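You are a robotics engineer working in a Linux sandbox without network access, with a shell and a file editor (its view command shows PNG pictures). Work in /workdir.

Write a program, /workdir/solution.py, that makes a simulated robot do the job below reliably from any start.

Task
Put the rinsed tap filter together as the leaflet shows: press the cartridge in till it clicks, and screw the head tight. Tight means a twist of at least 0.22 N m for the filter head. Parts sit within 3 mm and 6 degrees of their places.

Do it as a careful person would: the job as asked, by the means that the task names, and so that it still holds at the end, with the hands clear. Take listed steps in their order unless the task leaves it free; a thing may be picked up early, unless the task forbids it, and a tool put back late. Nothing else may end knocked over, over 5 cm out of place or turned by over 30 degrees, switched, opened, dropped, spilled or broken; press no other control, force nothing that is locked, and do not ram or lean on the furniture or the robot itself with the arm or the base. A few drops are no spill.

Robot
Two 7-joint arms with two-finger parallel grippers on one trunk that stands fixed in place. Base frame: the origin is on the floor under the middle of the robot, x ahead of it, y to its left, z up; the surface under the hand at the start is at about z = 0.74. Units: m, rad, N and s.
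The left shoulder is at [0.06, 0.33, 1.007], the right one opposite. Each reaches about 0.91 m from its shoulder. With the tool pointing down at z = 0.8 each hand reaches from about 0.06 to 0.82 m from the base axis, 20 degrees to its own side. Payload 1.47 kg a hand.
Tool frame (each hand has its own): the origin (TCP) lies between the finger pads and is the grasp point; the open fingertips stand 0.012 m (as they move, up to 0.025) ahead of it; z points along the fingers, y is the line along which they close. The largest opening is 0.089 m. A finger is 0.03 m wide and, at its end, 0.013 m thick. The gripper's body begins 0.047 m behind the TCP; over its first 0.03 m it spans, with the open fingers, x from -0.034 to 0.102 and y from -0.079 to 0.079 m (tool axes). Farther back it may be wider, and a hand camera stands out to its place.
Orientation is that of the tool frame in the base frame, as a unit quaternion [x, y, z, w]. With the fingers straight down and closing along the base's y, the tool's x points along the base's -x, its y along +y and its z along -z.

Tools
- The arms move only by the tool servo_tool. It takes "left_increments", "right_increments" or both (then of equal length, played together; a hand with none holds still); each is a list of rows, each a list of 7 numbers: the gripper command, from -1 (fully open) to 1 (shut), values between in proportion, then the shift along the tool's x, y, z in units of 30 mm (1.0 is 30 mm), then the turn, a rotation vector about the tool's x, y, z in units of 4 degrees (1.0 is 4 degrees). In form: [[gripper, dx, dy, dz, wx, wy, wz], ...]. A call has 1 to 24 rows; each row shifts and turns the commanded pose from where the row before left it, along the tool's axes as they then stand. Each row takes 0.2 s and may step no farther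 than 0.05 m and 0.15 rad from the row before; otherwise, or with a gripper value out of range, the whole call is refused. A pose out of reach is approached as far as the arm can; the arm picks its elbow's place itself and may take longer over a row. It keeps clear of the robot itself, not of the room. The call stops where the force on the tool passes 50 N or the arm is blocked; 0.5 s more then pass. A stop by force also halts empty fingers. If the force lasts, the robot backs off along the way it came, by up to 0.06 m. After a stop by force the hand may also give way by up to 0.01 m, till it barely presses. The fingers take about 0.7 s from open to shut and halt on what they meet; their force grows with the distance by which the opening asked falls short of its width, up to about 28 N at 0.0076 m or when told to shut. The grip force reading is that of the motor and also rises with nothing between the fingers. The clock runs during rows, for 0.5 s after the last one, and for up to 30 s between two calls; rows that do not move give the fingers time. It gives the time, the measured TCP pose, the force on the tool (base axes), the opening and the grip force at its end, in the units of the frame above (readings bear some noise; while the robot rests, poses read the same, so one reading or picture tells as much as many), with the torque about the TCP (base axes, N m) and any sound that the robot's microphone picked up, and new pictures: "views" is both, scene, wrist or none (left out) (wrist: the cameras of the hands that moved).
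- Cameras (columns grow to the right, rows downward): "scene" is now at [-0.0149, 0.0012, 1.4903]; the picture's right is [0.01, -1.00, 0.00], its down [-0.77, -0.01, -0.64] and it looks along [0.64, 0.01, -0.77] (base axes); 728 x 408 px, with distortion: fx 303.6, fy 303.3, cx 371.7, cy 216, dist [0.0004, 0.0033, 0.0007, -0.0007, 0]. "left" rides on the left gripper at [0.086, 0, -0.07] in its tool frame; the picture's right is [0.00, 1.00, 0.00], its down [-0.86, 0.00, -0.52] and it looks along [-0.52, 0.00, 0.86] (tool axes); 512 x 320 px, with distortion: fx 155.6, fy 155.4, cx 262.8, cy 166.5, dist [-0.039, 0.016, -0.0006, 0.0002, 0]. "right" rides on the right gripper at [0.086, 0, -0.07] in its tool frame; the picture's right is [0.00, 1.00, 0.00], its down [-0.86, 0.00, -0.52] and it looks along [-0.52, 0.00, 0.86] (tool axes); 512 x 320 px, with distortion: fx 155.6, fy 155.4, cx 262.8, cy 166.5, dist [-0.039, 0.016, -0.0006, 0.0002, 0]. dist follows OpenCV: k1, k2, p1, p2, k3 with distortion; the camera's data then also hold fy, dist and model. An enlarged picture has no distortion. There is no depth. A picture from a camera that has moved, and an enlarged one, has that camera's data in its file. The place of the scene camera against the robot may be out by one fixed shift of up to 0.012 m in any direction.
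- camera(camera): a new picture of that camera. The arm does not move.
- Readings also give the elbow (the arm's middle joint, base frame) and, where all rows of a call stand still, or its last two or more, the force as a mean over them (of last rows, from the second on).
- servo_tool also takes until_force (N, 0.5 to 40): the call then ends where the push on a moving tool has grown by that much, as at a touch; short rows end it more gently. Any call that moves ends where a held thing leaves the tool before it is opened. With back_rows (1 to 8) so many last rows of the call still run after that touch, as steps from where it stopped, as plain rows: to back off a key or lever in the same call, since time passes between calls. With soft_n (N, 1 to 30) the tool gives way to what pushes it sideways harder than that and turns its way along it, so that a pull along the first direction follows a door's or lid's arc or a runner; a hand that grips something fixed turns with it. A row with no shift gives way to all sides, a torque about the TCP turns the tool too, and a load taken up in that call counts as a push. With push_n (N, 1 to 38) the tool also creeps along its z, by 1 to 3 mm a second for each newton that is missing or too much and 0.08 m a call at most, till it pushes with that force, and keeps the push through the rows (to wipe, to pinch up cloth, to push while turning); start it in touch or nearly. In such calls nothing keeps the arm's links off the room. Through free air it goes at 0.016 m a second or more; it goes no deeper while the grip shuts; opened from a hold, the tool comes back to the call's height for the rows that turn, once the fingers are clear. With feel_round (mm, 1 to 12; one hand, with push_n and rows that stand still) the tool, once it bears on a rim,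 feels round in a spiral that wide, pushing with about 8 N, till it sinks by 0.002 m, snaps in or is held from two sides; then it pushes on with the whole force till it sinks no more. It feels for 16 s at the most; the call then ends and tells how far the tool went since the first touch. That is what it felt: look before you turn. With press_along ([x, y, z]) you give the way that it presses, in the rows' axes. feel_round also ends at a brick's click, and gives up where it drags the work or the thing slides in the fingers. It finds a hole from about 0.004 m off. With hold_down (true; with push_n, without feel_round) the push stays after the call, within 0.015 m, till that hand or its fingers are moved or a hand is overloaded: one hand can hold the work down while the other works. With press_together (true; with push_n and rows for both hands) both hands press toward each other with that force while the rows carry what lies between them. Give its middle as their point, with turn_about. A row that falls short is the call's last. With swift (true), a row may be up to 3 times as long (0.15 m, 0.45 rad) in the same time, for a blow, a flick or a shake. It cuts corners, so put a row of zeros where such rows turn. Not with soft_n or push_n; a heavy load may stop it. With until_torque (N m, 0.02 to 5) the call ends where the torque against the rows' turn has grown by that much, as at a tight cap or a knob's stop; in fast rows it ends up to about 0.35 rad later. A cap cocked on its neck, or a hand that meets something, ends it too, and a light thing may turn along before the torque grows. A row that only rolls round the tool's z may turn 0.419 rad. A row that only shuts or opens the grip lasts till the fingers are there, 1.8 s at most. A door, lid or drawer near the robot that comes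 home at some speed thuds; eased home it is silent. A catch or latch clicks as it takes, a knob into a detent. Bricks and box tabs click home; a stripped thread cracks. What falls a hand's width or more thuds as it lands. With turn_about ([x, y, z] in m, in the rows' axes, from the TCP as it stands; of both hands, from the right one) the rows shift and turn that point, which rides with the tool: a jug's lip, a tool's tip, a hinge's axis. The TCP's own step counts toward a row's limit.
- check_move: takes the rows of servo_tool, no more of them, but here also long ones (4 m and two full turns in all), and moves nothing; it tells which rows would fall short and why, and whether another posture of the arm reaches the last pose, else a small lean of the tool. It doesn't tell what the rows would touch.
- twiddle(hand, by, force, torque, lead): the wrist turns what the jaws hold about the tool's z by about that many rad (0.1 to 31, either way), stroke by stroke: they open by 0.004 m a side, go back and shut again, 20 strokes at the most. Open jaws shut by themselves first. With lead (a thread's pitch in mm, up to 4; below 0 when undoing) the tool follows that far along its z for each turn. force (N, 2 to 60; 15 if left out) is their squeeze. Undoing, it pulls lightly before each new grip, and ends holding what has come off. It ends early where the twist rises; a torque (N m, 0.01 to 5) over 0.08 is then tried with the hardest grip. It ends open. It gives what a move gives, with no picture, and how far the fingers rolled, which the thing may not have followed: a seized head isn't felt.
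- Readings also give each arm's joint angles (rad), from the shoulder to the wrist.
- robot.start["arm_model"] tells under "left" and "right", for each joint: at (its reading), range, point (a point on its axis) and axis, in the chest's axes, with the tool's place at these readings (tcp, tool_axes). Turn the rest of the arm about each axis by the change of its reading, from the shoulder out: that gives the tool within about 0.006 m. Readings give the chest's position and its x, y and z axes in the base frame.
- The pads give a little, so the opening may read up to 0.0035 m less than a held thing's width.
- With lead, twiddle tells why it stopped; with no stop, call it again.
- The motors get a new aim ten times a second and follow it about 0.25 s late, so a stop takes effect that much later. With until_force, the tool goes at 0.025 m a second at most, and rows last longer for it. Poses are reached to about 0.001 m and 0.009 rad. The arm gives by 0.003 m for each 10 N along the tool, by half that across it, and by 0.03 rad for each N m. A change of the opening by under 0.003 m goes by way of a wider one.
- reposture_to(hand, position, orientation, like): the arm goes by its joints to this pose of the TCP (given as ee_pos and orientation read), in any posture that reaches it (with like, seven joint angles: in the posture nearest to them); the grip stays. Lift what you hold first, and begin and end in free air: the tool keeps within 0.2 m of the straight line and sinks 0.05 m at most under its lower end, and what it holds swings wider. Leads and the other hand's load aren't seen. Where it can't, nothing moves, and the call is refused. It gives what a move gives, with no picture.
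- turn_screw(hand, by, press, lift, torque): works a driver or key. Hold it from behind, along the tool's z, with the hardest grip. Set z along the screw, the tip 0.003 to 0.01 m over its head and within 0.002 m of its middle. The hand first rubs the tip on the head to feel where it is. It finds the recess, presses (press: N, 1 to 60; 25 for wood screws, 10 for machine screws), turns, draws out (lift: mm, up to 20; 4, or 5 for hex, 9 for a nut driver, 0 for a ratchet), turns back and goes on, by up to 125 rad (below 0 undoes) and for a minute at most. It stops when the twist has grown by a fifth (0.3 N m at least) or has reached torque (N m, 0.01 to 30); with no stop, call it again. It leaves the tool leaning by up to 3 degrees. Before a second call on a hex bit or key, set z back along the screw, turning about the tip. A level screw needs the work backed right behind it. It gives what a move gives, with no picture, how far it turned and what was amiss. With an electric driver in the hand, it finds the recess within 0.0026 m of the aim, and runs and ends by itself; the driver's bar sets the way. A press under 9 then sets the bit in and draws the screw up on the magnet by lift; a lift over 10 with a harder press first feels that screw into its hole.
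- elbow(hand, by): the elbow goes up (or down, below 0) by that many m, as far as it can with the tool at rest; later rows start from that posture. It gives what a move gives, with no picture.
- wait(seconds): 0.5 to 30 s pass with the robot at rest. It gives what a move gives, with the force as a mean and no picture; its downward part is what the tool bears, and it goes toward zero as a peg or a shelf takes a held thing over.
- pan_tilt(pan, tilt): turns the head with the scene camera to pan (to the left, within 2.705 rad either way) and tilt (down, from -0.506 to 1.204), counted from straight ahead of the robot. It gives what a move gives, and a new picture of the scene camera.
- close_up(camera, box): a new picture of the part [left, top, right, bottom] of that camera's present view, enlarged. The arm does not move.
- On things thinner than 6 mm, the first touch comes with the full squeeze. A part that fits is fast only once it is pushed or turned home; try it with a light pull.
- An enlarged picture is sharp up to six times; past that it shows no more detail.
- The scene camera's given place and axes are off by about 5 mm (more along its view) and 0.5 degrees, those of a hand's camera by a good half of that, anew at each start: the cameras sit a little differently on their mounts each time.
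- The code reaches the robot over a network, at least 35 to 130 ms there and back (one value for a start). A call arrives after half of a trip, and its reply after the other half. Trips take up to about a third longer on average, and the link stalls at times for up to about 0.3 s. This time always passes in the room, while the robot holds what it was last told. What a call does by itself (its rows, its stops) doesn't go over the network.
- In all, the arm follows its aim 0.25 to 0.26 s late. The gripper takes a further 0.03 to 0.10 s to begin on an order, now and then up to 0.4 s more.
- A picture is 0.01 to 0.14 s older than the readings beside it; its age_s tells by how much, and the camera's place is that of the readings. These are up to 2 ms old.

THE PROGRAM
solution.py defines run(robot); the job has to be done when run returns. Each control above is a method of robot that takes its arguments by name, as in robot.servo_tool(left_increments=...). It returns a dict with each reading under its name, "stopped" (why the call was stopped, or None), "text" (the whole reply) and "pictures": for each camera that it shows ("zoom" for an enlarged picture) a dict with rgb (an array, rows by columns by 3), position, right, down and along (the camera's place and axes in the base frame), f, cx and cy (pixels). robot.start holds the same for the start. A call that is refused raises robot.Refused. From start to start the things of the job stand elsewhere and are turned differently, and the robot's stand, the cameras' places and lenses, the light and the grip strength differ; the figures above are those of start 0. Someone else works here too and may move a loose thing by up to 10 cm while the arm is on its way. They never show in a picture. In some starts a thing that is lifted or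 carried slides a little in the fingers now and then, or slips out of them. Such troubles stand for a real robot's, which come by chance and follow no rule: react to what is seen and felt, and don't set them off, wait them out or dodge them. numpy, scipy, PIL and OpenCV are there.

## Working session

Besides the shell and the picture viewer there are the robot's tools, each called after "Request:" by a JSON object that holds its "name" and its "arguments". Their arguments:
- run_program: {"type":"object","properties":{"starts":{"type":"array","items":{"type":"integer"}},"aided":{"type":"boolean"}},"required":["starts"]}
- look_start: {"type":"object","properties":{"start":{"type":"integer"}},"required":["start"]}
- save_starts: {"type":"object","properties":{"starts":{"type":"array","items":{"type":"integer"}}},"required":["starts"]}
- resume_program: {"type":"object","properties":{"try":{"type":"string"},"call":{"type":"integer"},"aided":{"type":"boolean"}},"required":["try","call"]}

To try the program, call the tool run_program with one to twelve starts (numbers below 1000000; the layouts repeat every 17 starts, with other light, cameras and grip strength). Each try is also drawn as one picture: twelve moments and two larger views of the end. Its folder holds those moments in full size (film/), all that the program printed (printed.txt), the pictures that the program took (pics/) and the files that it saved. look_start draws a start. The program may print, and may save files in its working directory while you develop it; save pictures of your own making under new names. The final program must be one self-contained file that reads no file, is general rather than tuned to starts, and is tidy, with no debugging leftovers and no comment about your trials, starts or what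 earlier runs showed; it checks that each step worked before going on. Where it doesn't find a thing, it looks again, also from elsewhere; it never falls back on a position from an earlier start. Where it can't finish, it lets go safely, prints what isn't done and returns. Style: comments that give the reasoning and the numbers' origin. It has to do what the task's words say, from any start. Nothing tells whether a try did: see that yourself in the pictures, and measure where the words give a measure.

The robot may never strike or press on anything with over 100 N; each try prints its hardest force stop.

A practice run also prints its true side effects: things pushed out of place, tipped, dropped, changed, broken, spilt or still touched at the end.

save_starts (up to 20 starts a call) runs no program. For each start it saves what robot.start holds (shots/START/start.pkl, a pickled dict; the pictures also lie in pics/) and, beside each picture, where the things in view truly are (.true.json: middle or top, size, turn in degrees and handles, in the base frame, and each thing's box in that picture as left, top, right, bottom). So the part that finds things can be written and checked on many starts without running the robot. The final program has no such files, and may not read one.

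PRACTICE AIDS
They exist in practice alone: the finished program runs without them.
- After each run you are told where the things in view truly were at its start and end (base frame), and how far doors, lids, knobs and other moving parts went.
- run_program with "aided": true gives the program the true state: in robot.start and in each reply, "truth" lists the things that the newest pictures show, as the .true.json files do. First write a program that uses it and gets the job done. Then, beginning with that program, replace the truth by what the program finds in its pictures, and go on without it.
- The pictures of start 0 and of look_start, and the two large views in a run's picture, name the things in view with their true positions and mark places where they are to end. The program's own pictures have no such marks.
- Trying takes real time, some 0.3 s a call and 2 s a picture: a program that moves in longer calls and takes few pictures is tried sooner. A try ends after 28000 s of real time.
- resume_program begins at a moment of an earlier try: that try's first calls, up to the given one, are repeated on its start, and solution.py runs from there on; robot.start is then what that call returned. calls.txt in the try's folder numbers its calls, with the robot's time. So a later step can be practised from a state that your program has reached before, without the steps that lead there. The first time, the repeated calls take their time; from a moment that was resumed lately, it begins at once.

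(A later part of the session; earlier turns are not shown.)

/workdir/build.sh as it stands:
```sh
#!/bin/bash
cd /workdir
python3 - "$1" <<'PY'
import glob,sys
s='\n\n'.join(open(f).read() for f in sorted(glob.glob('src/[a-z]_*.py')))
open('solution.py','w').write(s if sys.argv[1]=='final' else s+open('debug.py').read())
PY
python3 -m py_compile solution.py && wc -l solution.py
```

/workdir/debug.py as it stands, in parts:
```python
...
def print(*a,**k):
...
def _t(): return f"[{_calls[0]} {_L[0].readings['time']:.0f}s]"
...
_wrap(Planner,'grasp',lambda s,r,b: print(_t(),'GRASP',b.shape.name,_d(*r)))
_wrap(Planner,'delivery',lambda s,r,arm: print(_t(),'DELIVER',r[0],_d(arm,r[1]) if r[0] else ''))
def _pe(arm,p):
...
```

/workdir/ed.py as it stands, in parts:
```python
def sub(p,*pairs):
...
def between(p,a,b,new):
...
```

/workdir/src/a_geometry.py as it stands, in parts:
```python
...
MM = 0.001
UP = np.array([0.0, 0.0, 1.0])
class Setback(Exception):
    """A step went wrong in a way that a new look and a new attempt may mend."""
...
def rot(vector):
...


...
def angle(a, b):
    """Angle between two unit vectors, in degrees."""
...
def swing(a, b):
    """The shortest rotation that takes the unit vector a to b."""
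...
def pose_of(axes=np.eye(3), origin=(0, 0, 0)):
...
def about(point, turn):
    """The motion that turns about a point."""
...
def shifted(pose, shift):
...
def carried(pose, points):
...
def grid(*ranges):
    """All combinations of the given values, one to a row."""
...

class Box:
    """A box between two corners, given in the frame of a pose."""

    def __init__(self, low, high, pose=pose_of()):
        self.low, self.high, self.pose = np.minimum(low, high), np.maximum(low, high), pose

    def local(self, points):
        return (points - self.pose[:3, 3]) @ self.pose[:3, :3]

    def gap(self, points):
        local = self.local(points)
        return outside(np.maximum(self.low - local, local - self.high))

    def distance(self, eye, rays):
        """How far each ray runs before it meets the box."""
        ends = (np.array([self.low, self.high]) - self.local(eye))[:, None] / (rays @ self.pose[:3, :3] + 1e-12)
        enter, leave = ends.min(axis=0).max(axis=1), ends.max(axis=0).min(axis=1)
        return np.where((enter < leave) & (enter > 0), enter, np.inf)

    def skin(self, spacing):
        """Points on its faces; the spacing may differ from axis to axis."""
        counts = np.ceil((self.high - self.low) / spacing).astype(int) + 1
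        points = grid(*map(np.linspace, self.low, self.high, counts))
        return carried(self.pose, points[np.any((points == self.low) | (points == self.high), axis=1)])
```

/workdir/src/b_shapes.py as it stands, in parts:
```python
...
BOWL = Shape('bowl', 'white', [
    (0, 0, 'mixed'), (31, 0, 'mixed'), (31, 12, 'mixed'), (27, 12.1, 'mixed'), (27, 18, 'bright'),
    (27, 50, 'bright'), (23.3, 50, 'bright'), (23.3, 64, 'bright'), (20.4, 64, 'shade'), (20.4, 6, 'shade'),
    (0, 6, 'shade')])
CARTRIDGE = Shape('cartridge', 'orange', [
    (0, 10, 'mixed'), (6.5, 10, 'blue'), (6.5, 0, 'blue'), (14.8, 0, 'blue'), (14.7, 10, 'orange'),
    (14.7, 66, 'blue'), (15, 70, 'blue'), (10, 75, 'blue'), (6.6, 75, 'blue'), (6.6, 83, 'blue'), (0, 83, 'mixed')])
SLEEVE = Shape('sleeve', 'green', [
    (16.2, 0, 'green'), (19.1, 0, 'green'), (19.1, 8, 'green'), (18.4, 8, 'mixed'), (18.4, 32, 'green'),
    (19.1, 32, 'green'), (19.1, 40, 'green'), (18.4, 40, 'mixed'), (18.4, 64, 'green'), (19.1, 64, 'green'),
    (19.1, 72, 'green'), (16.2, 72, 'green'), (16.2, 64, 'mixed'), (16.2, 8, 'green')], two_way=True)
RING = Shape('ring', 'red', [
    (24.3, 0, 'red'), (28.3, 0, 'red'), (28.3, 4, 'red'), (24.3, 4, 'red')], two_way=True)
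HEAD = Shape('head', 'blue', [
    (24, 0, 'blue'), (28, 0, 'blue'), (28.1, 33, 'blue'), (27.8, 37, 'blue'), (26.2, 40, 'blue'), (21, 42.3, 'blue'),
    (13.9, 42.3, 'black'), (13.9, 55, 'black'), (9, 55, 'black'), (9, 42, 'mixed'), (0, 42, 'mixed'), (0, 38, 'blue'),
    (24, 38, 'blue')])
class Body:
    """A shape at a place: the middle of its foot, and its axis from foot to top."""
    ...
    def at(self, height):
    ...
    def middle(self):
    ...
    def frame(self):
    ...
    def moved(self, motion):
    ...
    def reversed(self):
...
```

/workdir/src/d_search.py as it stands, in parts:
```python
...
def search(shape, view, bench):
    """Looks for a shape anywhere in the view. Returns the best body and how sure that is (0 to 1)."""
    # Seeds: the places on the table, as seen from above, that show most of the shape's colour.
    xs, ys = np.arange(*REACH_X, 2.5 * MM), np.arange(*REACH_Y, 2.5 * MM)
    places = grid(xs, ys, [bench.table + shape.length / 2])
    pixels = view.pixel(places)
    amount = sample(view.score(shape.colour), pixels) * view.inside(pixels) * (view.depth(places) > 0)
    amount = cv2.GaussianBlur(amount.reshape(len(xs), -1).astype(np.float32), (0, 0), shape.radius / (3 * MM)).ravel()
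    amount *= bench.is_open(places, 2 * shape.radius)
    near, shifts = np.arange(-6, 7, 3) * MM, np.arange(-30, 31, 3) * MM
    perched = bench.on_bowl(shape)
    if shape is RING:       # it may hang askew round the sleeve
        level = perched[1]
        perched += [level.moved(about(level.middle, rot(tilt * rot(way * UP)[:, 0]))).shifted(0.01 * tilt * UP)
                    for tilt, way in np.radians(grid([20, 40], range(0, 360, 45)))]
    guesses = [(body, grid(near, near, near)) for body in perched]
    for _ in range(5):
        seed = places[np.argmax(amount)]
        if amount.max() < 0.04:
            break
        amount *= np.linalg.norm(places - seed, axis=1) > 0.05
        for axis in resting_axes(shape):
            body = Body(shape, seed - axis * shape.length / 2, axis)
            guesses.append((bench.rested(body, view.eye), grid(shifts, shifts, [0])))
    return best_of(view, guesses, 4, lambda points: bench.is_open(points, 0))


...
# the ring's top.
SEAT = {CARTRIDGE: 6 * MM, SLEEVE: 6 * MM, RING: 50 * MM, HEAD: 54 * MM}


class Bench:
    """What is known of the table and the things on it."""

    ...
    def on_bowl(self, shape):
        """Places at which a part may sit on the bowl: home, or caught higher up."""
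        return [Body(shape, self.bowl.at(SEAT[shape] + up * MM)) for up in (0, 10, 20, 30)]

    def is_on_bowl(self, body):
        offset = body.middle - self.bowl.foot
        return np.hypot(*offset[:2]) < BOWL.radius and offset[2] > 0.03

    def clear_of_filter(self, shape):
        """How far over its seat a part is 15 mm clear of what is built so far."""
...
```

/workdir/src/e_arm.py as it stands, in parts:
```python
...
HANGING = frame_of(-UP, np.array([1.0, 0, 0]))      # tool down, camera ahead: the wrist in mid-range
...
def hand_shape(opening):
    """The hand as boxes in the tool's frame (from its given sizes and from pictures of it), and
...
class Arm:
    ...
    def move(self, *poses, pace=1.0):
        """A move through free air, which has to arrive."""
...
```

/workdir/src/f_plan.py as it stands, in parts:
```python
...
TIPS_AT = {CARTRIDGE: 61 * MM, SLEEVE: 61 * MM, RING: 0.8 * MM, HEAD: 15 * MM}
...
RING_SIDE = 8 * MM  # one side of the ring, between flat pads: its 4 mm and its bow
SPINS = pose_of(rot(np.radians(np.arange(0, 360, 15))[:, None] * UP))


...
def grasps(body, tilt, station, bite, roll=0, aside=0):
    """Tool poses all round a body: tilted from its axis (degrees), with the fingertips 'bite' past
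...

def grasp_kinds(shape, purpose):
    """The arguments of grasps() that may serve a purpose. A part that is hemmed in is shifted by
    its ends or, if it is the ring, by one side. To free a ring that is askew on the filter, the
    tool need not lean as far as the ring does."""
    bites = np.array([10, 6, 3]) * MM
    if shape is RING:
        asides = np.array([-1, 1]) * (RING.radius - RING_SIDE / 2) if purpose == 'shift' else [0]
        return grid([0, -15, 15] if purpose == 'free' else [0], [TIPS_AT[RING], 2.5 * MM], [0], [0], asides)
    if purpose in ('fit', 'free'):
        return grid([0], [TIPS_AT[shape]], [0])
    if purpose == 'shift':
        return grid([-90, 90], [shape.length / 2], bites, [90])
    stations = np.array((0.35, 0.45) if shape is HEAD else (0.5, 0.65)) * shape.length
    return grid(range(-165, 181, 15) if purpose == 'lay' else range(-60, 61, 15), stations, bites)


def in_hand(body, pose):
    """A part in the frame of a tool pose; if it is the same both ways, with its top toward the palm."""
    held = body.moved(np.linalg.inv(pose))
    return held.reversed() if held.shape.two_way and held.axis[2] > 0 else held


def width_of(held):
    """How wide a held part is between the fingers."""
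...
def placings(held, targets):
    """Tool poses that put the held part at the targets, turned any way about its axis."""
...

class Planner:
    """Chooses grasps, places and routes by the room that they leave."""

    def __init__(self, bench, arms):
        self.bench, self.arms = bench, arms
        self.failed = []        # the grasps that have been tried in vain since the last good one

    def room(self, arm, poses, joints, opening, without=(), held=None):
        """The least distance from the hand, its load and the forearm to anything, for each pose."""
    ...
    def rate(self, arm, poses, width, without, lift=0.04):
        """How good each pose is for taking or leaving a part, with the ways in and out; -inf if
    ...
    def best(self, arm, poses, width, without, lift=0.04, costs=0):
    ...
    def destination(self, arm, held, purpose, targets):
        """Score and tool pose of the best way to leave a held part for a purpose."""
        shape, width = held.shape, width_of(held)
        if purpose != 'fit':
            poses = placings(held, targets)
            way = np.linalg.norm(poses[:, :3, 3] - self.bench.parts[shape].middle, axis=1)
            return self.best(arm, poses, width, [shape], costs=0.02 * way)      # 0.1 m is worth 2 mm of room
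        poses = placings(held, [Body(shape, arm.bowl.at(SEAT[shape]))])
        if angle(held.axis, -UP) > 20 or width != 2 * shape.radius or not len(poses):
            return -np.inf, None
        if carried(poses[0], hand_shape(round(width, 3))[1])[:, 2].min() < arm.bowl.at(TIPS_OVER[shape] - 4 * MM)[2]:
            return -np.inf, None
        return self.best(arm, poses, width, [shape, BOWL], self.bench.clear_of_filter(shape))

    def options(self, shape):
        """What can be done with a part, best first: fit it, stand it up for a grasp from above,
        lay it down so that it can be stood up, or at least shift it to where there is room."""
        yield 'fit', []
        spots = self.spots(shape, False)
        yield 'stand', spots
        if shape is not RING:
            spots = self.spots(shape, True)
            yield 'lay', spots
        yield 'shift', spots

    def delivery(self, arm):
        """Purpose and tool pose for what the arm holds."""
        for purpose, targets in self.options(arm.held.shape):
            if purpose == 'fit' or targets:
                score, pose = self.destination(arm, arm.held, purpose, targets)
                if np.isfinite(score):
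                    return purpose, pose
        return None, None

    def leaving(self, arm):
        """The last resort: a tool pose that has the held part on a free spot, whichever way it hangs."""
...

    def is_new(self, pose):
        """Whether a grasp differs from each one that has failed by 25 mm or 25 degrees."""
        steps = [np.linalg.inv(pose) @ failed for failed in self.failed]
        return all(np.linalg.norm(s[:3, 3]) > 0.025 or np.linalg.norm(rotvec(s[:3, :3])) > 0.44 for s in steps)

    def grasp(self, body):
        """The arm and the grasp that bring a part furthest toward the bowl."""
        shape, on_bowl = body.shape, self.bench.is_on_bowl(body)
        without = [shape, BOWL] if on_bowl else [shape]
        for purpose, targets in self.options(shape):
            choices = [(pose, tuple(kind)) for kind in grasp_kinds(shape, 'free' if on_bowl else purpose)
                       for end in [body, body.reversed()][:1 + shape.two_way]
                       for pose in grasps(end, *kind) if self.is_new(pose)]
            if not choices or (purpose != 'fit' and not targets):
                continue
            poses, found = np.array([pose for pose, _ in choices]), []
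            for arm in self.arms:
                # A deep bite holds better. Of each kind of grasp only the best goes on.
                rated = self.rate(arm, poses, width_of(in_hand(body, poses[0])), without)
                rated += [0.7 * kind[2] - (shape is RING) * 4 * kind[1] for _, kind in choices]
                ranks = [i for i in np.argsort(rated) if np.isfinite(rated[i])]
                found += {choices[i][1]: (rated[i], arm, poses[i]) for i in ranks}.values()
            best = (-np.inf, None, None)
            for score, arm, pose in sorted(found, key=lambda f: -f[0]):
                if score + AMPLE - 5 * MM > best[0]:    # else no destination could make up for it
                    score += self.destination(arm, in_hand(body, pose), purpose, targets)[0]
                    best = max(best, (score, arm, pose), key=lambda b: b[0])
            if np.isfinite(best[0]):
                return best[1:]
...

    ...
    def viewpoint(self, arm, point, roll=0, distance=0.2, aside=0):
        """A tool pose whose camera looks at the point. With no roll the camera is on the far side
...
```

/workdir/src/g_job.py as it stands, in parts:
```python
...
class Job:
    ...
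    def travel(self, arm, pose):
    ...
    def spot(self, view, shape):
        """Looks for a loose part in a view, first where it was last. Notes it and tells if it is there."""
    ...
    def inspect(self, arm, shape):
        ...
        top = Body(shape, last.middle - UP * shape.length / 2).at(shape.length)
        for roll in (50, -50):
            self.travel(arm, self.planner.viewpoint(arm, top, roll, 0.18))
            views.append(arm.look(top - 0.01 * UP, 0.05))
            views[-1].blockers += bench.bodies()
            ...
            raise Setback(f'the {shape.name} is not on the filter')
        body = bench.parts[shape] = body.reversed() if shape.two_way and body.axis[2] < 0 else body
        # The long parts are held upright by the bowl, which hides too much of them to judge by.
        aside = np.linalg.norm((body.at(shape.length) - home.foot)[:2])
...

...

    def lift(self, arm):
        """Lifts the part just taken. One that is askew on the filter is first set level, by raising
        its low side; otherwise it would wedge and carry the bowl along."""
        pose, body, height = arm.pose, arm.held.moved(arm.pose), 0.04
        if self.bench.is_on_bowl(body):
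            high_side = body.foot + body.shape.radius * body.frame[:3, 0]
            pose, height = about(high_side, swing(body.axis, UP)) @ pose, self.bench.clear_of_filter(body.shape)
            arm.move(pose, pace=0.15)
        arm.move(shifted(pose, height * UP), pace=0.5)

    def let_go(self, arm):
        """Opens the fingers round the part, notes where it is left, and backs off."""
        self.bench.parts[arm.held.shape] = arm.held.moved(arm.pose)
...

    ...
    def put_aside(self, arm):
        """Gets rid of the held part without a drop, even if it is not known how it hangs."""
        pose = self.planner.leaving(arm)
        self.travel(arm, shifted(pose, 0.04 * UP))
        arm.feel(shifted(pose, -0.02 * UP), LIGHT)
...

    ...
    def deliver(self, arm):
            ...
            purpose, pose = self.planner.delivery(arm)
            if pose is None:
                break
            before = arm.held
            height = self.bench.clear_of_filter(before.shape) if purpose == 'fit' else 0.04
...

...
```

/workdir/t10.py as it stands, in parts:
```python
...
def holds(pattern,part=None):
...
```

Request:
{"name": "run_program", "arguments": {"starts": [224,225,228,229,232,235], "aided": true}}

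```text
start 224: the program ran to its end; ended at 492 s after 290 calls; force stops 0; side effects: none; picture: runs/042_start224/film.png
truly, at the start (base frame, m): mesh sleeve middle [0.462, 0.182, 0.786], turned 161.0 degrees; sealing ring middle [0.51, -0.08, 0.76], turned -90.0 degrees; filter cartridge middle [0.661, 0.01, 0.791], turned 138.0 degrees; filter head middle [0.416, -0.039, 0.768], turned -60.0 degrees; filter bowl middle [0.555, 0.04, 0.782], turned -90.0 degrees; steel plate middle [0.555, 0.04, 0.751], turned -90.0 degrees
truly, at the end (base frame, m): mesh sleeve middle [0.554, 0.04, 0.792], turned 151.0 degrees; sealing ring middle [0.554, 0.041, 0.802], turned -134.0 degrees; filter cartridge middle [0.555, 0.04, 0.798], turned 140.0 degrees; filter head middle [0.416, -0.039, 0.768], turned -60.0 degrees
Giving up: test over. Not fitted: head. ring slipped out of fingers 133 x3; fingers missed ring 152; ring is not on filter 242

start 225: the program ran to its end; ended at 417 s after 270 calls; force stops 0; side effects: none; picture: runs/042_start225/film.png
truly, at the start (base frame, m): mesh sleeve middle [0.364, 0.027, 0.776], turned 28.0 degrees; sealing ring middle [0.46, -0.18, 0.76], turned -90.0 degrees; filter cartridge middle [0.578, -0.255, 0.781], turned 66.0 degrees; filter head middle [0.366, -0.205, 0.773], turned -61.0 degrees; filter bowl middle [0.505, -0.06, 0.782], turned -90.0 degrees; steel plate middle [0.505, -0.06, 0.751], turned -90.0 degrees; tap filter leaflet middle [0.802, -0.122, 0.873], turned -73.0 degrees
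truly, at the end (base frame, m): mesh sleeve middle [0.505, -0.059, 0.792], turned 29.0 degrees; sealing ring middle [0.505, -0.06, 0.802], turned -76.0 degrees; filter cartridge middle [0.505, -0.06, 0.798], turned 87.0 degrees; filter head middle [0.366, -0.205, 0.773], turned -61.0 degrees
Giving up: test over. Not fitted: head. ring slipped out of fingers 121 x4; ring is not on filter 212

start 228: the program ran to its end; ended at 541 s after 320 calls; force stops 0; side effects: none; picture: runs/042_start228/film.png
truly, at the start (base frame, m): mesh sleeve middle [0.42, -0.106, 0.776], turned -42.0 degrees; sealing ring middle [0.51, -0.18, 0.76], turned -90.0 degrees; filter cartridge middle [0.651, -0.057, 0.791], turned 34.0 degrees; filter head middle [0.488, 0.044, 0.778], turned 68.0 degrees; filter bowl middle [0.555, -0.06, 0.782], turned -90.0 degrees; steel plate middle [0.555, -0.06, 0.751], turned -90.0 degrees
truly, at the end (base frame, m): mesh sleeve middle [0.556, -0.06, 0.792], turned -35.0 degrees; sealing ring middle [0.573, -0.038, 0.79], turned -60.0 degrees; filter cartridge middle [0.555, -0.06, 0.798], turned 36.0 degrees; filter head middle [0.488, 0.044, 0.778], turned 68.0 degrees
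Giving up: the ring would not go on. Not fitted: ring, head. ring slipped out of fingers 138 x2; ring is not on filter 174; there is no way to take ring 211 x9

start 229: the program ran to its end; ended at 512 s after 302 calls; force stops 0; side effects: none; picture: runs/042_start229/film.png
truly, at the start (base frame, m): mesh sleeve middle [0.703, 0.104, 0.786], turned 164.0 degrees; sealing ring middle [0.56, -0.03, 0.76], turned -90.0 degrees; filter cartridge middle [0.553, -0.119, 0.781], turned 12.0 degrees; filter head middle [0.69, 0.033, 0.778], turned 86.0 degrees; filter bowl middle [0.605, 0.09, 0.782], turned -90.0 degrees; steel plate middle [0.605, 0.09, 0.751], turned -90.0 degrees
truly, at the end (base frame, m): mesh sleeve middle [0.604, 0.089, 0.792], turned -143.0 degrees; sealing ring middle [0.605, 0.09, 0.802], turned -68.0 degrees; filter cartridge middle [0.604, 0.09, 0.798], turned 29.0 degrees; filter head middle [0.69, 0.033, 0.778], turned 86.0 degrees
Giving up: test over. Not fitted: head. ring slipped out of fingers 153 x3; ring is not on filter 198; ring is not where it was 221

start 232: the program ran to its end; ended at 376 s after 208 calls; force stops 0; side effects: none; picture: runs/042_start232/film.png
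truly, at the start (base frame, m): mesh sleeve middle [0.699, -0.095, 0.786], turned -136.0 degrees; sealing ring middle [0.56, -0.18, 0.76], turned -90.0 degrees; filter cartridge middle [0.516, -0.009, 0.791], turned -127.0 degrees; filter head middle [0.631, 0.04, 0.778], turned 125.0 degrees; filter bowl middle [0.605, -0.06, 0.782], turned -90.0 degrees; steel plate middle [0.605, -0.06, 0.751], turned -90.0 degrees
truly, at the end (base frame, m): mesh sleeve middle [0.605, -0.06, 0.792], turned -125.0 degrees; sealing ring middle [0.612, -0.06, 0.819], turned -86.0 degrees; filter cartridge middle [0.605, -0.06, 0.798], turned -136.0 degrees; filter head middle [0.631, 0.04, 0.778], turned 125.0 degrees
Giving up: the ring would not go on. Not fitted: ring, head. ring slipped out of fingers 136; there is no way to take ring 146 x11

start 235: the program ran to its end; ended at 502 s after 287 calls; force stops 0; side effects: none; picture: runs/042_start235/film.png
truly, at the start (base frame, m): mesh sleeve middle [0.689, 0.096, 0.786], turned -115.0 degrees; sealing ring middle [0.56, -0.13, 0.76], turned -90.0 degrees; filter cartridge middle [0.733, -0.02, 0.781], turned 160.0 degrees; filter head middle [0.675, -0.178, 0.778], turned -77.0 degrees; filter bowl middle [0.605, -0.01, 0.782], turned -90.0 degrees; steel plate middle [0.605, -0.01, 0.751], turned -90.0 degrees
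truly, at the end (base frame, m): mesh sleeve middle [0.604, -0.011, 0.792], turned -125.0 degrees; sealing ring middle [0.601, 0.021, 0.79], turned -169.0 degrees; filter cartridge middle [0.604, -0.01, 0.798], turned -177.0 degrees; filter head middle [0.675, -0.178, 0.778], turned -77.0 degrees
Giving up: the ring is nowhere to be seen. Not fitted: ring, head. ring slipped out of fingers 154 x3; fingers missed ring 177; ring is not on filter 245; there is no way to take ring 253
```

```bash
cd /workdir; for s in 224 225 228 229 232 235; do echo $s; sed -n '/GRASP ring/,$p' runs/042_start$s/log.txt | grep "DROP\|INSPECT\|spot ring\|Trying\|examine\|took\|DELIVER" | sed 's/ | from bowl.*//; s/top off.*//; s/ q\[.*//' | cut -c1-150 | awk '/no way/{n++} n<2' | tail -n +4; done
```

```text
224
[132 227s] DROP [-8.3 34.6  0. ]
Trying again: the ring slipped out of the fingers.
[138 237s] spot ring True [0.0, 0.66] ring mid[560.  105.7 753.5] tilt4.2  ERR[ 1.  -0.3  1.5] truetilt 180
[142 247s] examine left [0.79] ring mid[558.1 106.6 752.8] tilt4.5  ERR[-0.9  0.6  0.8] truetilt 180
Trying again: the fingers missed the ring.
[156 268s] spot ring True [0.66] ring mid[562.5 105.7 753.3] tilt3.7  ERR[ 0.5 -0.3  1.3] truetilt 180
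[160 275s] spot ring True [0.79] ring mid[561.  106.9 753.3] tilt3.9  ERR[-1.   0.9  1.3] truetilt 180
[164 280s] examine left [0.84] ring mid[560.8 106.7 751.5] tilt0.0  ERR[-1.2  0.7 -0.5] truetilt 180
[168 287s] examine left [0.81] ring mid[560.8 106.6 751.3] tilt0.2  ERR[-1.2  0.6 -0.7] truetilt 180
[176 297s] took ring 8.4 20.1
[177 299s] DELIVER stand left [569.4 138.  775.5] lean 0
[186 315s] spot ring True [0.6] ring mid[584.  159.9 751.7] tilt0.5  ERR[ 3.   1.9 -0.3] truetilt 180
[190 322s] examine left [0.81] ring mid[579.9 158.6 751.2] tilt0.1  ERR[-1.1  0.6 -0.8] truetilt 180
[200 334s] took ring 56.7 16.2
[201 335s] DELIVER fit left [553.9  40.8 821.7] lean 0
[205 342s] DROP [  2.1 -11.    0. ]
Trying again: the ring slipped out of the fingers.
[210 350s] spot ring True [0.0, 0.7, 0.79, 0.79, 0.05] ring mid[557.3  30.5 815.9] tilt42.7  ERR[ 1.3 -0.5 -3.1] truetilt 137
[216 362s] INSPECT left [0.94, 0.89, 0.94] rise 16.2 square False ring mid[554.9  31.6 817.8] tilt42.9  ERR[-1.1  0.6 -1.2] truetilt 137 
[226 377s] took ring 56.4 14.8
[229 388s] DELIVER fit left [550.3  43.2 817.5] lean 15
[233 392s] DROP [ 5.8 14.   0. ]
Trying again: the ring slipped out of the fingers.
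Trying again: the ring is not on the filter.
[245 412s] spot ring True [0.51, 0.46, 0.54, 0.76, 0.76] ring mid[557.9  48.6 819.2] tilt44.2  ERR[-0.1 -0.4  0.2] truetilt 137
[249 420s] spot ring True [0.87] ring mid[556.7  50.6 817.2] tilt42.9  ERR[-1.3  1.6 -1.8] truetilt 137
[255 430s] INSPECT left [0.95, 0.65, 0.93] rise 16.8 square False ring mid[556.8  50.3 818.4] tilt43.0  ERR[-1.2  1.3 -0.6] truetilt 137 
[266 450s] took ring 56.300000000000004 12.8
[269 460s] DELIVER fit left [549.7  43.4 817.1] lean 15
[289 486s] INSPECT left [0.85, 0.85, 0.86, 0.86] rise 0.2 square True ring mid[553.1  41.5 801.3] tilt1.5  ERR[-0.9  0.5 -0.7] truetilt 180 
225
Trying again: the ring slipped out of the fingers.
[125 212s] spot ring True [0.7] ring mid[ 453.2 -185.3  758.9] tilt0.6  ERR[-0.8 -1.3 -1.1] truetilt 0
[129 218s] examine right [0.83] ring mid[ 454.1 -184.3  759.3] tilt0.3  ERR[ 0.1 -0.3 -0.7] truetilt 0
[137 228s] took ring 56.4 15.5
[138 229s] DELIVER fit right [504.5 -60.4 821.1] lean 0
[142 236s] DROP [-11.   -0.9   0. ]
Trying again: the ring slipped out of the fingers.
[147 242s] spot ring True [0.0, 0.78, 0.81, 0.8, 0.73] ring mid[500.1 -61.9 812.4] tilt24.1  ERR[ 4.1 -0.9 -6.6] truetilt 42
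[151 250s] spot ring True [0.94] ring mid[495.  -61.1 817.4] tilt42.4  ERR[-1.  -0.1 -1.6] truetilt 42
[157 257s] INSPECT right [0.97, 0.96] rise 16.4 square False ring mid[495.1 -61.1 817.5] tilt42.3  ERR[-0.9 -0.1 -1.5] truetilt 42 
[169 273s] took ring 56.800000000000004 17.8
[172 283s] DELIVER fit right [508.5 -58.3 817. ] lean 15
[176 286s] DROP [-5.1 -8.4  0. ]
Trying again: the ring slipped out of the fingers.
[185 298s] INSPECT right [0.38, 0.69] rise 16.7 square False ring mid[501.5 -68.9 817.9] tilt42.4  ERR[-0.5 -0.9 -1.1] truetilt 42 
[196 315s] took ring 55.5 15.5
[199 325s] DELIVER fit right [508.6 -58.1 816.7] lean 15
[203 330s] DROP [31.3  0.4  0. ]
Trying again: the ring slipped out of the fingers.
Trying again: the ring is not on the filter.
[214 346s] spot ring False [0.49, 0.35, 0.19, 0.18] None 
[215 346s] spot ring False [] None 
[216 346s] spot ring True [0.55, 0.34, 0.18, 0.23] ring mid[566.7 -62.  758.1] tilt15.4  ERR[-3.3 -0.   0.1] truetilt 167
[220 355s] spot ring True [0.81] ring mid[569.4 -62.9 757.1] tilt13.3  ERR[-0.6 -0.9 -0.9] truetilt 167
[225 364s] examine right [0.78] ring mid[569.5 -62.7 757.4] tilt13.4  ERR[-0.5 -0.7 -0.6] truetilt 167
[233 373s] took ring 55.800000000000004 14.9
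[234 374s] DELIVER fit right [504.3 -60.9 818.6] lean 0
[237 379s] DELIVER fit right [505.5 -59.9 808.4] lean 0
[268 410s] INSPECT right [0.95, 0.96, 0.94, 0.93] rise 0.4 square True ring mid[504.5 -60.9 801.1] tilt1.5  ERR[-0.5 -0.9 -0.9] truetilt 180 
228
[137 222s] DROP [7.7 0.9 0. ]
Trying again: the ring slipped out of the fingers.
[142 230s] spot ring True [0.0, 0.8, 0.81, 0.24] ring mid[559.4 -60.3 819.3] tilt34.9  ERR[-0.6 -0.3  1.3] truetilt 36
[148 241s] INSPECT right [0.95, 0.41, 0.95, 0.87] rise 15.7 square False ring mid[560.6 -60.  817.4] tilt35.6  ERR[ 0.6 -0.  -0.6] truetilt 36 
[158 256s] took ring 55.5 10.1
[161 265s] DELIVER fit right [551.  -62.5 818.4] lean 15
[165 269s] DROP [22.  17.5  0. ]
Trying again: the ring slipped out of the fingers.
Trying again: the ring is not on the filter.
[177 286s] spot ring True [0.62] ring mid[593.  -42.1 756.3] tilt10.2  ERR[ 20.   -4.1 -33.7] truetilt 84
[181 294s] spot ring False [-0.01, 0.41] ring mid[593.  -42.1 756.3] tilt10.2  ERR[ 20.   -4.1 -33.7] truetilt 84
[185 298s] spot ring False [-0.01] ring mid[593.  -42.1 756.3] tilt10.2  ERR[ 20.   -4.1 -33.7] truetilt 84
[189 303s] spot ring False [-0.0] ring mid[593.  -42.1 756.3] tilt10.2  ERR[ 20.   -4.1 -33.7] truetilt 84
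[193 309s] spot ring False [-0.01] ring mid[593.  -42.1 756.3] tilt10.2  ERR[ 20.   -4.1 -33.7] truetilt 84
[197 314s] spot ring False [0.0] ring mid[593.  -42.1 756.3] tilt10.2  ERR[ 20.   -4.1 -33.7] truetilt 84
[203 327s] spot ring False [-0.02, 0.42] ring mid[593.  -42.1 756.3] tilt10.2  ERR[ 20.   -4.1 -33.7] truetilt 84
[207 335s] spot ring False [0.05] ring mid[593.  -42.1 756.3] tilt10.2  ERR[ 20.   -4.1 -33.7] truetilt 84
[211 340s] spot ring False [0.0] ring mid[593.  -42.1 756.3] tilt10.2  ERR[ 20.   -4.1 -33.7] truetilt 84
Trying again: there is no way to take the ring where it is.
[213 344s] spot ring True [0.64] ring mid[593.5 -41.6 758.9] tilt15.7  ERR[ 20.5  -3.6 -31.1] truetilt 84
[217 351s] spot ring True [-0.04, 0.78, -0.09, -0.09, 0.19] ring mid[539.8 -46.8 753.7] tilt4.9  ERR[-33.2  -8.8 -36.3] truetilt 84
229
[152 261s] DROP [-23.2  30.9   0. ]
Trying again: the ring slipped out of the fingers.
[157 268s] spot ring True [0.0, 0.59] ring mid[561.6 144.9 755.5] tilt8.5  ERR[-2.4 -0.1  3.5] truetilt 180
[161 277s] examine left [0.82] ring mid[563.  144.2 752.1] tilt0.3  ERR[-1.  -0.8  0.1] truetilt 180
[165 281s] examine left [0.84] ring mid[563.  144.2 752.3] tilt0.2  ERR[-1.  -0.8  0.3] truetilt 180
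[175 292s] took ring 56.599999999999994 12.4
[176 293s] DELIVER fit left [603.8  89.6 821.4] lean 0
[181 302s] DROP [ 6.2 18.5  0. ]
Trying again: the ring slipped out of the fingers.
[186 309s] spot ring False [0.0, 0.0] ring mid[563.  144.2 752.3] tilt0.2  ERR[-44.   42.2 -68.7] truetilt 128
[187 309s] spot ring False [0.0, 0.0] ring mid[563.  144.2 752.3] tilt0.2  ERR[-44.   42.2 -68.7] truetilt 128
[188 309s] spot ring False [0.0] ring mid[563.  144.2 752.3] tilt0.2  ERR[-44.   42.2 -68.7] truetilt 128
[192 318s] spot ring True [-0.0, 0.87, 0.65, 0.51, 0.82] ring mid[607.7  98.8 821. ] tilt50.3  ERR[ 0.7 -3.2  0. ] truetilt 128
Trying again: the ring is not on the filter.
[201 333s] spot ring False [0.85, 0.53, 0.0] None 
[202 333s] spot ring False [0.0] None 
[203 333s] spot ring False [] None 
[207 342s] spot ring False [0.13, 0.15] None 
[212 354s] spot ring False [0.04] None 
[216 361s] spot ring True [0.64, 0.35] ring mid[596.5 262.2 752.1] tilt1.9  ERR[-10.5 160.2 -68.9] truetilt 128
[221 371s] examine left [] None 
Trying again: the ring is not where it was.
[225 377s] spot ring False [0.0, 0.0] ring mid[596.5 262.2 752.1] tilt1.9  ERR[-10.5 160.2 -68.9] truetilt 128
[226 377s] spot ring False [0.0, 0.0] ring mid[596.5 262.2 752.1] tilt1.9  ERR[-10.5 160.2 -68.9] truetilt 128
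[227 377s] spot ring False [0.0] ring mid[596.5 262.2 752.1] tilt1.9  ERR[-10.5 160.2 -68.9] truetilt 128
[231 385s] spot ring False [0.0, 0.2, 0.46] ring mid[596.5 262.2 752.1] tilt1.9  ERR[-10.5 160.2 -68.9] truetilt 128
[236 397s] spot ring True [0.0, 0.73, 0.45, 0.22, 0.25] ring mid[610.5 101.2 825.3] tilt52.3  ERR[ 3.5 -0.8  4.3] truetilt 128
[242 408s] INSPECT right [0.94, 0.78, 0.98] rise 18.8 square False ring mid[607.6 102.7 821. ] tilt52.3  ERR[ 0.6  0.7 -0. ] truetilt 128 
[254 430s] took ring 56.0 12.8
[257 442s] DELIVER fit left [599.6  91.2 818.2] lean 15
[261 448s] DROP [-6.6 -5.5  0. ]
Trying again: the ring slipped out of the fingers.
[270 460s] INSPECT left [0.88, 0.9] rise 15.2 square False ring mid[599.2  85.5 817.4] tilt35.7  ERR[-0.8 -1.5 -0.6] truetilt 144 
[280 476s] took ring 56.300000000000004 15.3
[283 485s] DELIVER fit left [608.7  91.9 818.8] lean 15
[301 507s] INSPECT left [0.95, 0.95, 0.88, 0.87] rise 0.1 square True ring mid[604.8  89.1 801.9] tilt1.2  ERR[-0.2 -0.9 -0.1] truetilt 180 
232
[135 234s] DROP [9.  0.4 0. ]
Trying again: the ring slipped out of the fingers.
[140 242s] spot ring True [0.0, 0.86] ring mid[612.2 -61.1 817.8] tilt39.7  ERR[ 0.2 -1.1 -1.2] truetilt 39
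[146 254s] INSPECT right [0.96, 0.35, 0.93, 0.87] rise 16.2 square False ring mid[611.5 -61.1 818.3] tilt38.5  ERR[-0.5 -1.1 -0.7] truetilt 39 
Trying again: there is no way to take the ring where it is.
[152 266s] INSPECT right [0.94, 0.36, 0.93, 0.87] rise 16.2 square False ring mid[611.6 -61.3 818.2] tilt38.6  ERR[-0.4 -1.3 -0.8] truetilt 39 
235
[153 268s] DROP [20.7 23.5  0. ]
Trying again: the ring slipped out of the fingers.
[158 276s] spot ring True [0.0, 0.56] ring mid[651.9  41.8 752.9] tilt2.7  ERR[0.9 1.8 0.9] truetilt 180
[162 285s] examine left [0.83] ring mid[651.8  39.7 752.3] tilt0.3  ERR[ 0.8 -0.3  0.3] truetilt 180
[166 294s] examine left [0.77] ring mid[651.2  39.6 754.2] tilt4.2  ERR[ 0.2 -0.4  2.2] truetilt 180
Trying again: the fingers missed the ring.
[181 316s] spot ring True [0.55, 0.54] ring mid[654.6  37.  753.3] tilt3.6  ERR[0.6 2.  1.3] truetilt 180
[185 325s] spot ring True [0.8] ring mid[654.5  35.2 751.6] tilt0.0  ERR[ 0.5  0.2 -0.4] truetilt 180
[189 334s] examine left [0.77] ring mid[654.4  35.2 753.9] tilt4.0  ERR[0.4 0.2 1.9] truetilt 180
[197 345s] took ring 8.3 18.4
Trying again: the ring slipped out of the fingers.
[202 354s] spot ring True [0.63] ring mid[645.9  48.9 752.6] tilt2.0  ERR[0.9 0.9 0.6] truetilt 180
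[206 362s] spot ring True [0.8] ring mid[645.4  47.7 751.7] tilt0.3  ERR[ 0.4 -0.3 -0.3] truetilt 180
[210 371s] examine left [0.83] ring mid[645.9  47.4 752.4] tilt0.3  ERR[ 0.9 -0.6  0.4] truetilt 180
[219 382s] took ring 56.5 15.6
[220 384s] DELIVER fit left [604.  -10.9 821.6] lean 0
[224 391s] DROP [-3.1 24.6  0. ]
Trying again: the ring slipped out of the fingers.
[229 400s] spot ring False [0.07] ring mid[645.9  47.4 752.4] tilt0.3  ERR[ 44.9  26.4 -37.6] truetilt 90
[230 400s] spot ring False [0.09] ring mid[645.9  47.4 752.4] tilt0.3  ERR[ 44.9  26.4 -37.6] truetilt 90
[231 400s] spot ring False [0.09] ring mid[645.9  47.4 752.4] tilt0.3  ERR[ 44.9  26.4 -37.6] truetilt 90
[235 409s] spot ring False [0.0] ring mid[645.9  47.4 752.4] tilt0.3  ERR[ 44.9  26.4 -37.6] truetilt 90
[239 414s] spot ring True [0.0, 0.54, 0.42, 0.42, 0.5] ring mid[618.3  -1.5 809.7] tilt44.3  ERR[ 17.3 -22.5  19.7] truetilt 90
Trying again: the ring is not on the filter.
[247 430s] spot ring False [0.26] None 
[248 430s] spot ring False [] None 
[249 430s] spot ring False [] None 
[253 439s] spot ring True [0.58, 0.67] ring mid[594.4  -4.3 758.8] tilt14.9  ERR[ -6.6 -25.3 -31.2] truetilt 90
Trying again: there is no way to take the ring where it is.
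[255 445s] spot ring False [0.13] ring mid[594.4  -4.3 758.8] tilt14.9  ERR[ -6.6 -25.3 -31.2] truetilt 90
[256 445s] spot ring False [0.11] ring mid[594.4  -4.3 758.8] tilt14.9  ERR[ -6.6 -25.3 -31.2] truetilt 90
[257 445s] spot ring False [0.16] ring mid[594.4  -4.3 758.8] tilt14.9  ERR[ -6.6 -25.3 -31.2] truetilt 90
[261 455s] spot ring False [-0.03] ring mid[594.4  -4.3 758.8] tilt14.9  ERR[ -6.6 -25.3 -31.2] truetilt 90
[265 461s] spot ring False [0.0] ring mid[594.4  -4.3 758.8] tilt14.9  ERR[ -6.6 -25.3 -31.2] truetilt 90
[269 469s] spot ring False [0.0] ring mid[594.4  -4.3 758.8] tilt14.9  ERR[ -6.6 -25.3 -31.2] truetilt 90
[273 475s] spot ring False [0.0] ring mid[594.4  -4.3 758.8] tilt14.9  ERR[ -6.6 -25.3 -31.2] truetilt 90
[278 486s] spot ring False [0.01] ring mid[594.4  -4.3 758.8] tilt14.9  ERR[ -6.6 -25.3 -31.2] truetilt 90
[282 493s] spot ring False [0.0] ring mid[594.4  -4.3 758.8] tilt14.9  ERR[ -6.6 -25.3 -31.2] truetilt 90
[286 498s] spot ring False [0.0] ring mid[594.4  -4.3 758.8] tilt14.9  ERR[ -6.6 -25.3 -31.2] truetilt 90
```

```bash
cd /workdir; python3 - <<'EOF'
from ed import *
between('src/d_search.py',"    perched = bench.on_bowl(shape)\n","    for _ in range(5):","    guesses = [(body, grid(near, near, near)) for body in bench.on_bowl(shape)]\n")
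sub('src/d_search.py',"""SEAT = {CARTRIDGE: 6 * MM, SLEEVE: 6 * MM, RING: 50 * MM, HEAD: 54 * MM}
""","""SEAT = {CARTRIDGE: 6 * MM, SLEEVE: 6 * MM, RING: 50 * MM, HEAD: 54 * MM}
# The ways in which the ring can hang on the filter: round the neck, over the sleeve's top, hooked on
# the sleeve or the rim. Each is its tilt (degrees), and its middle's way out and height (mm).
PERCHES = ((20, 3, 61), (35, 6, 68), (50, 12, 71), (80, 25, 54), (87, 30, 40))
""",
"""        return [Body(shape, self.bowl.at(SEAT[shape] + up * MM)) for up in (0, 10, 20, 30)]
""","""        places = [Body(shape, self.bowl.at(SEAT[shape] + up * MM)) for up in (0, 10, 20, 30)]
        if shape is RING:
            for tilt, out, up in PERCHES:
                axis = rot([0, math.radians(tilt), 0])[:, 2]
                body = Body(RING, np.array([out, 0, up]) * MM - axis * RING.length / 2, axis)
                places += [body.moved(spin).shifted(self.bowl.foot) for spin in SPINS[::2]]
        return places
""",
"np.hypot(*offset[:2]) < BOWL.radius and","np.hypot(*offset[:2]) < BOWL.radius + 5 * MM and")
sub('src/f_plan.py',"SPINS = pose_of(rot(np.radians(np.arange(0, 360, 15))[:, None] * UP))\n","")
sub('src/a_geometry.py',"class Box:","SPINS = pose_of(rot(np.radians(np.arange(0, 360, 15))[:, None] * UP))      # all round the z axis\n\n\nclass Box:")
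between('src/f_plan.py','def grasp_kinds','def in_hand','''def grasp_kinds(shape, purpose):
    """The arguments of grasps() that may serve a purpose ('free': to take a part off the filter). A
    part that is hemmed in is shifted by its ends or, if it is the ring, by one side."""
    bites = np.array([10, 6, 3]) * MM
    if shape is RING:
        tilts = range(-90, 91, 15) if purpose in ('free', 'leave') else [0]
        asides = np.array([-1, 1]) * (RING.radius - RING_SIDE / 2) if purpose == 'shift' else [0]
        return grid(tilts, [TIPS_AT[RING], 2.5 * MM], [0], [0], asides)
    if purpose in ('fit', 'free'):
        return grid([0], [TIPS_AT[shape]], [0])
    if purpose == 'shift':
        return grid([-90, 90], [shape.length / 2], bites, [90])
    stations = np.array((0.35, 0.45) if shape is HEAD else (0.5, 0.65)) * shape.length
    return grid(range(-60, 61, 15) if purpose == 'stand' else range(-165, 181, 15), stations, bites)


def merit(shape, tilt, station, bite, *_):
    """What a kind of grasp is worth in room: a deep bite holds better, and the ring is best taken
    square and low."""
    return -4 * station - 0.1 * MM * abs(tilt) if shape is RING else 0.7 * bite


''')
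sub('src/f_plan.py','''class Planner:''','''def leavings(held, spots):
    """Tool poses that have the held part touch a spot whichever way it hangs, and how much higher its
    middle is than it need be: the lower, the less it will tumble."""
    leans = pose_of(HANGING @ rot(np.radians([-45, -20, 0, 20, 45])[:, None] * (0, 1, 0)))
    fingers = hand_shape(round(width_of(held), 3))[1] + 1.5 * MM * UP
    middles = carried(leans, held.middle[None])[:, 0]
    heights = middles[:, 2] - carried(leans, np.vstack([held.skin(), fingers]))[..., 2].min(axis=1)
    poses = (SPINS[::2, None] @ shifted(leans, heights[:, None] * UP - middles)).reshape(-1, 4, 4)
    poses = np.concatenate([shifted(poses, spot.foot) for spot in spots])
    return poses, np.resize(heights - heights.min(), len(poses))


class Planner:''',
'''        if purpose != 'fit':
            poses = placings(held, targets)
            way = np.linalg.norm(poses[:, :3, 3] - self.bench.parts[shape].middle, axis=1)
            return self.best(arm, poses, width, [shape], costs=0.02 * way)      # 0.1 m is worth 2 mm of room
''','''        if purpose != 'fit':
            poses, fall = leavings(held, targets) if purpose == 'leave' else (placings(held, targets), 0)
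            way = np.linalg.norm(poses[:, :3, 3] - self.bench.parts[shape].middle, axis=1)
            return self.best(arm, poses, width, [shape], costs=0.02 * way + fall)   # 0.1 m is worth 2 mm of room
''')
between('src/f_plan.py','    def options(self','    def is_new','''    def options(self, shape):
        """What can be done with a part, best first: fit it, stand it up for a grasp from above, lay
        it down so that it can be stood up, shift it to where there is room, or just leave it there."""
        yield 'fit', []
        spots = {lying: self.spots(shape, lying) for lying in {False, shape is not RING}}
        for purpose, lying in (('stand', False), ('lay', True), ('shift', shape is not RING), ('leave', False)):
            if spots.get(lying):
                yield purpose, spots[lying]

    def delivery(self, arm, only=None):
        """Purpose and tool pose for what the arm holds."""
        for purpose, targets in self.options(arm.held.shape):
            if only in (None, purpose):
                score, pose = self.destination(arm, arm.held, purpose, targets)
                if np.isfinite(score):
                    return purpose, pose
        raise Setback(f'there is no place for the {arm.held.shape.name}')

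''')
between('src/f_plan.py',"        for purpose, targets in self.options(shape):\n            choices","                ranks =",'''        ends = [body, body.reversed()] if shape.two_way and not on_bowl else [body]
        # To clear the bowl, the fingers have to straddle it evenly when they take the ring off it.
        aside = (body.middle - self.bench.bowl.foot) * (1, 1, 0) * (on_bowl and shape is RING)
        for purpose, targets in self.options(shape):
            choices = [(pose, tuple(kind)) for kind in grasp_kinds(shape, 'free' if on_bowl else purpose)
                       for end in ends for pose in grasps(end, *kind)
                       if self.is_new(pose) and abs(aside @ pose[:3, 1]) < 4 * MM]
            if not choices:
                continue
            poses, found = np.array([pose for pose, _ in choices]), []
            for arm in self.arms:
                rated = self.rate(arm, poses, width_of(in_hand(body, poses[0])), without)
                rated += [merit(shape, *kind) for _, kind in choices]
                # Of each kind of grasp only the best goes on.
''')
sub('src/g_job.py',
"""        for roll in (50, -50):
            self.travel(arm, self.planner.viewpoint(arm, top, roll, 0.18))
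""","""        # What hangs to one side is looked at from that side.
        out, side = top - arm.chain.shoulder, top - home.foot
        bearing = math.atan2(np.cross(out, side)[2], out[:2] @ side[:2]) if np.hypot(*side[:2]) > 8 * MM else 0
        for roll in (50, -50):
            self.travel(arm, self.planner.viewpoint(arm, top, math.degrees(bearing) + roll, 0.18))
""",
"""        body = bench.parts[shape] = body.reversed() if shape.two_way and body.axis[2] < 0 else body
""","""        if shape.two_way and body.axis @ (body.middle - bench.bowl.foot) < 0:
            body = body.reversed()
        bench.parts[shape] = body
""")
between('src/g_job.py','    def lift(self','    def let_go','''    def lift(self, arm):
        """Lifts the part just taken. One that is askew round the filter is first set level, by raising
        its low side; otherwise it would wedge and carry the bowl along. Past 30 degrees it only leans."""
        pose, body = arm.pose, arm.held.moved(arm.pose)
        on_bowl = self.bench.is_on_bowl(body)
        if on_bowl and angle(body.axis, UP) < 30:
            high_side = body.foot + body.shape.radius * body.frame[:3, 0]
            pose = about(high_side, swing(body.axis, UP)) @ pose
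            arm.move(pose, pace=0.15)
        arm.move(shifted(pose, (self.bench.clear_of_filter(body.shape) if on_bowl else 0.04) * UP), pace=0.5)

''')
sub('src/g_job.py',"        pose = self.planner.leaving(arm)\n","        _, pose = self.planner.delivery(arm, 'leave')\n",
"""            if pose is None:
                break
""","")
sub('debug.py',"lambda s,r,arm: print(_t(),'DELIVER'","lambda s,r,arm,*a: print(_t(),'DELIVER'")
EOF
sed -n '/def options/,/def route/p' src/f_plan.py; ./build.sh
```

```text
    def options(self, shape):
        """What can be done with a part, best first: fit it, stand it up for a grasp from above, lay
        it down so that it can be stood up, shift it to where there is room, or just leave it there."""
        yield 'fit', []
        spots = {lying: self.spots(shape, lying) for lying in {False, shape is not RING}}
        for purpose, lying in (('stand', False), ('lay', True), ('shift', shape is not RING), ('leave', False)):
            if spots.get(lying):
                yield purpose, spots[lying]

    def delivery(self, arm, only=None):
        """Purpose and tool pose for what the arm holds."""
        for purpose, targets in self.options(arm.held.shape):
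            if only in (None, purpose):
                score, pose = self.destination(arm, arm.held, purpose, targets)
                if np.isfinite(score):
                    return purpose, pose
        raise Setback(f'there is no place for the {arm.held.shape.name}')

    def is_new(self, pose):
        """Whether a grasp differs from each one that has failed by 25 mm or 25 degrees."""
        steps = [np.linalg.inv(pose) @ failed for failed in self.failed]
        return all(np.linalg.norm(s[:3, 3]) > 0.025 or np.linalg.norm(rotvec(s[:3, :3])) > 0.44 for s in steps)

    def grasp(self, body):
        """The arm and the grasp that bring a part furthest toward the bowl."""
        shape, on_bowl = body.shape, self.bench.is_on_bowl(body)
        without = [shape, BOWL] if on_bowl else [shape]
        ends = [body, body.reversed()] if shape.two_way and not on_bowl else [body]
        # To clear the bowl, the fingers have to straddle it evenly when they take the ring off it.
        aside = (body.middle - self.bench.bowl.foot) * (1, 1, 0) * (on_bowl and shape is RING)
        for purpose, targets in self.options(shape):
            choices = [(pose, tuple(kind)) for kind in grasp_kinds(shape, 'free' if on_bowl else purpose)
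                       for end in ends for pose in grasps(end, *kind)
                       if self.is_new(pose) and abs(aside @ pose[:3, 1]) < 4 * MM]
            if not choices:
                continue
            poses, found = np.array([pose for pose, _ in choices]), []
            for arm in self.arms:
                rated = self.rate(arm, poses, width_of(in_hand(body, poses[0])), without)
                rated += [merit(shape, *kind) for _, kind in choices]
                # Of each kind of grasp only the best goes on.
                ranks = [i for i in np.argsort(rated) if np.isfinite(rated[i])]
                found += {choices[i][1]: (rated[i], arm, poses[i]) for i in ranks}.values()
            best = (-np.inf, None, None)
            for score, arm, pose in sorted(found, key=lambda f: -f[0]):
                if score + AMPLE - 5 * MM > best[0]:    # else no destination could make up for it
                    score += self.destination(arm, in_hand(body, pose), purpose, targets)[0]
                    best = max(best, (score, arm, pose), key=lambda b: b[0])
            if np.isfinite(best[0]):
                return best[1:]
        self.failed = []
        raise Setback(f'there is no way to take the {shape.name} where it is')

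    def route(self, arm, goal):
1701 solution.py
```

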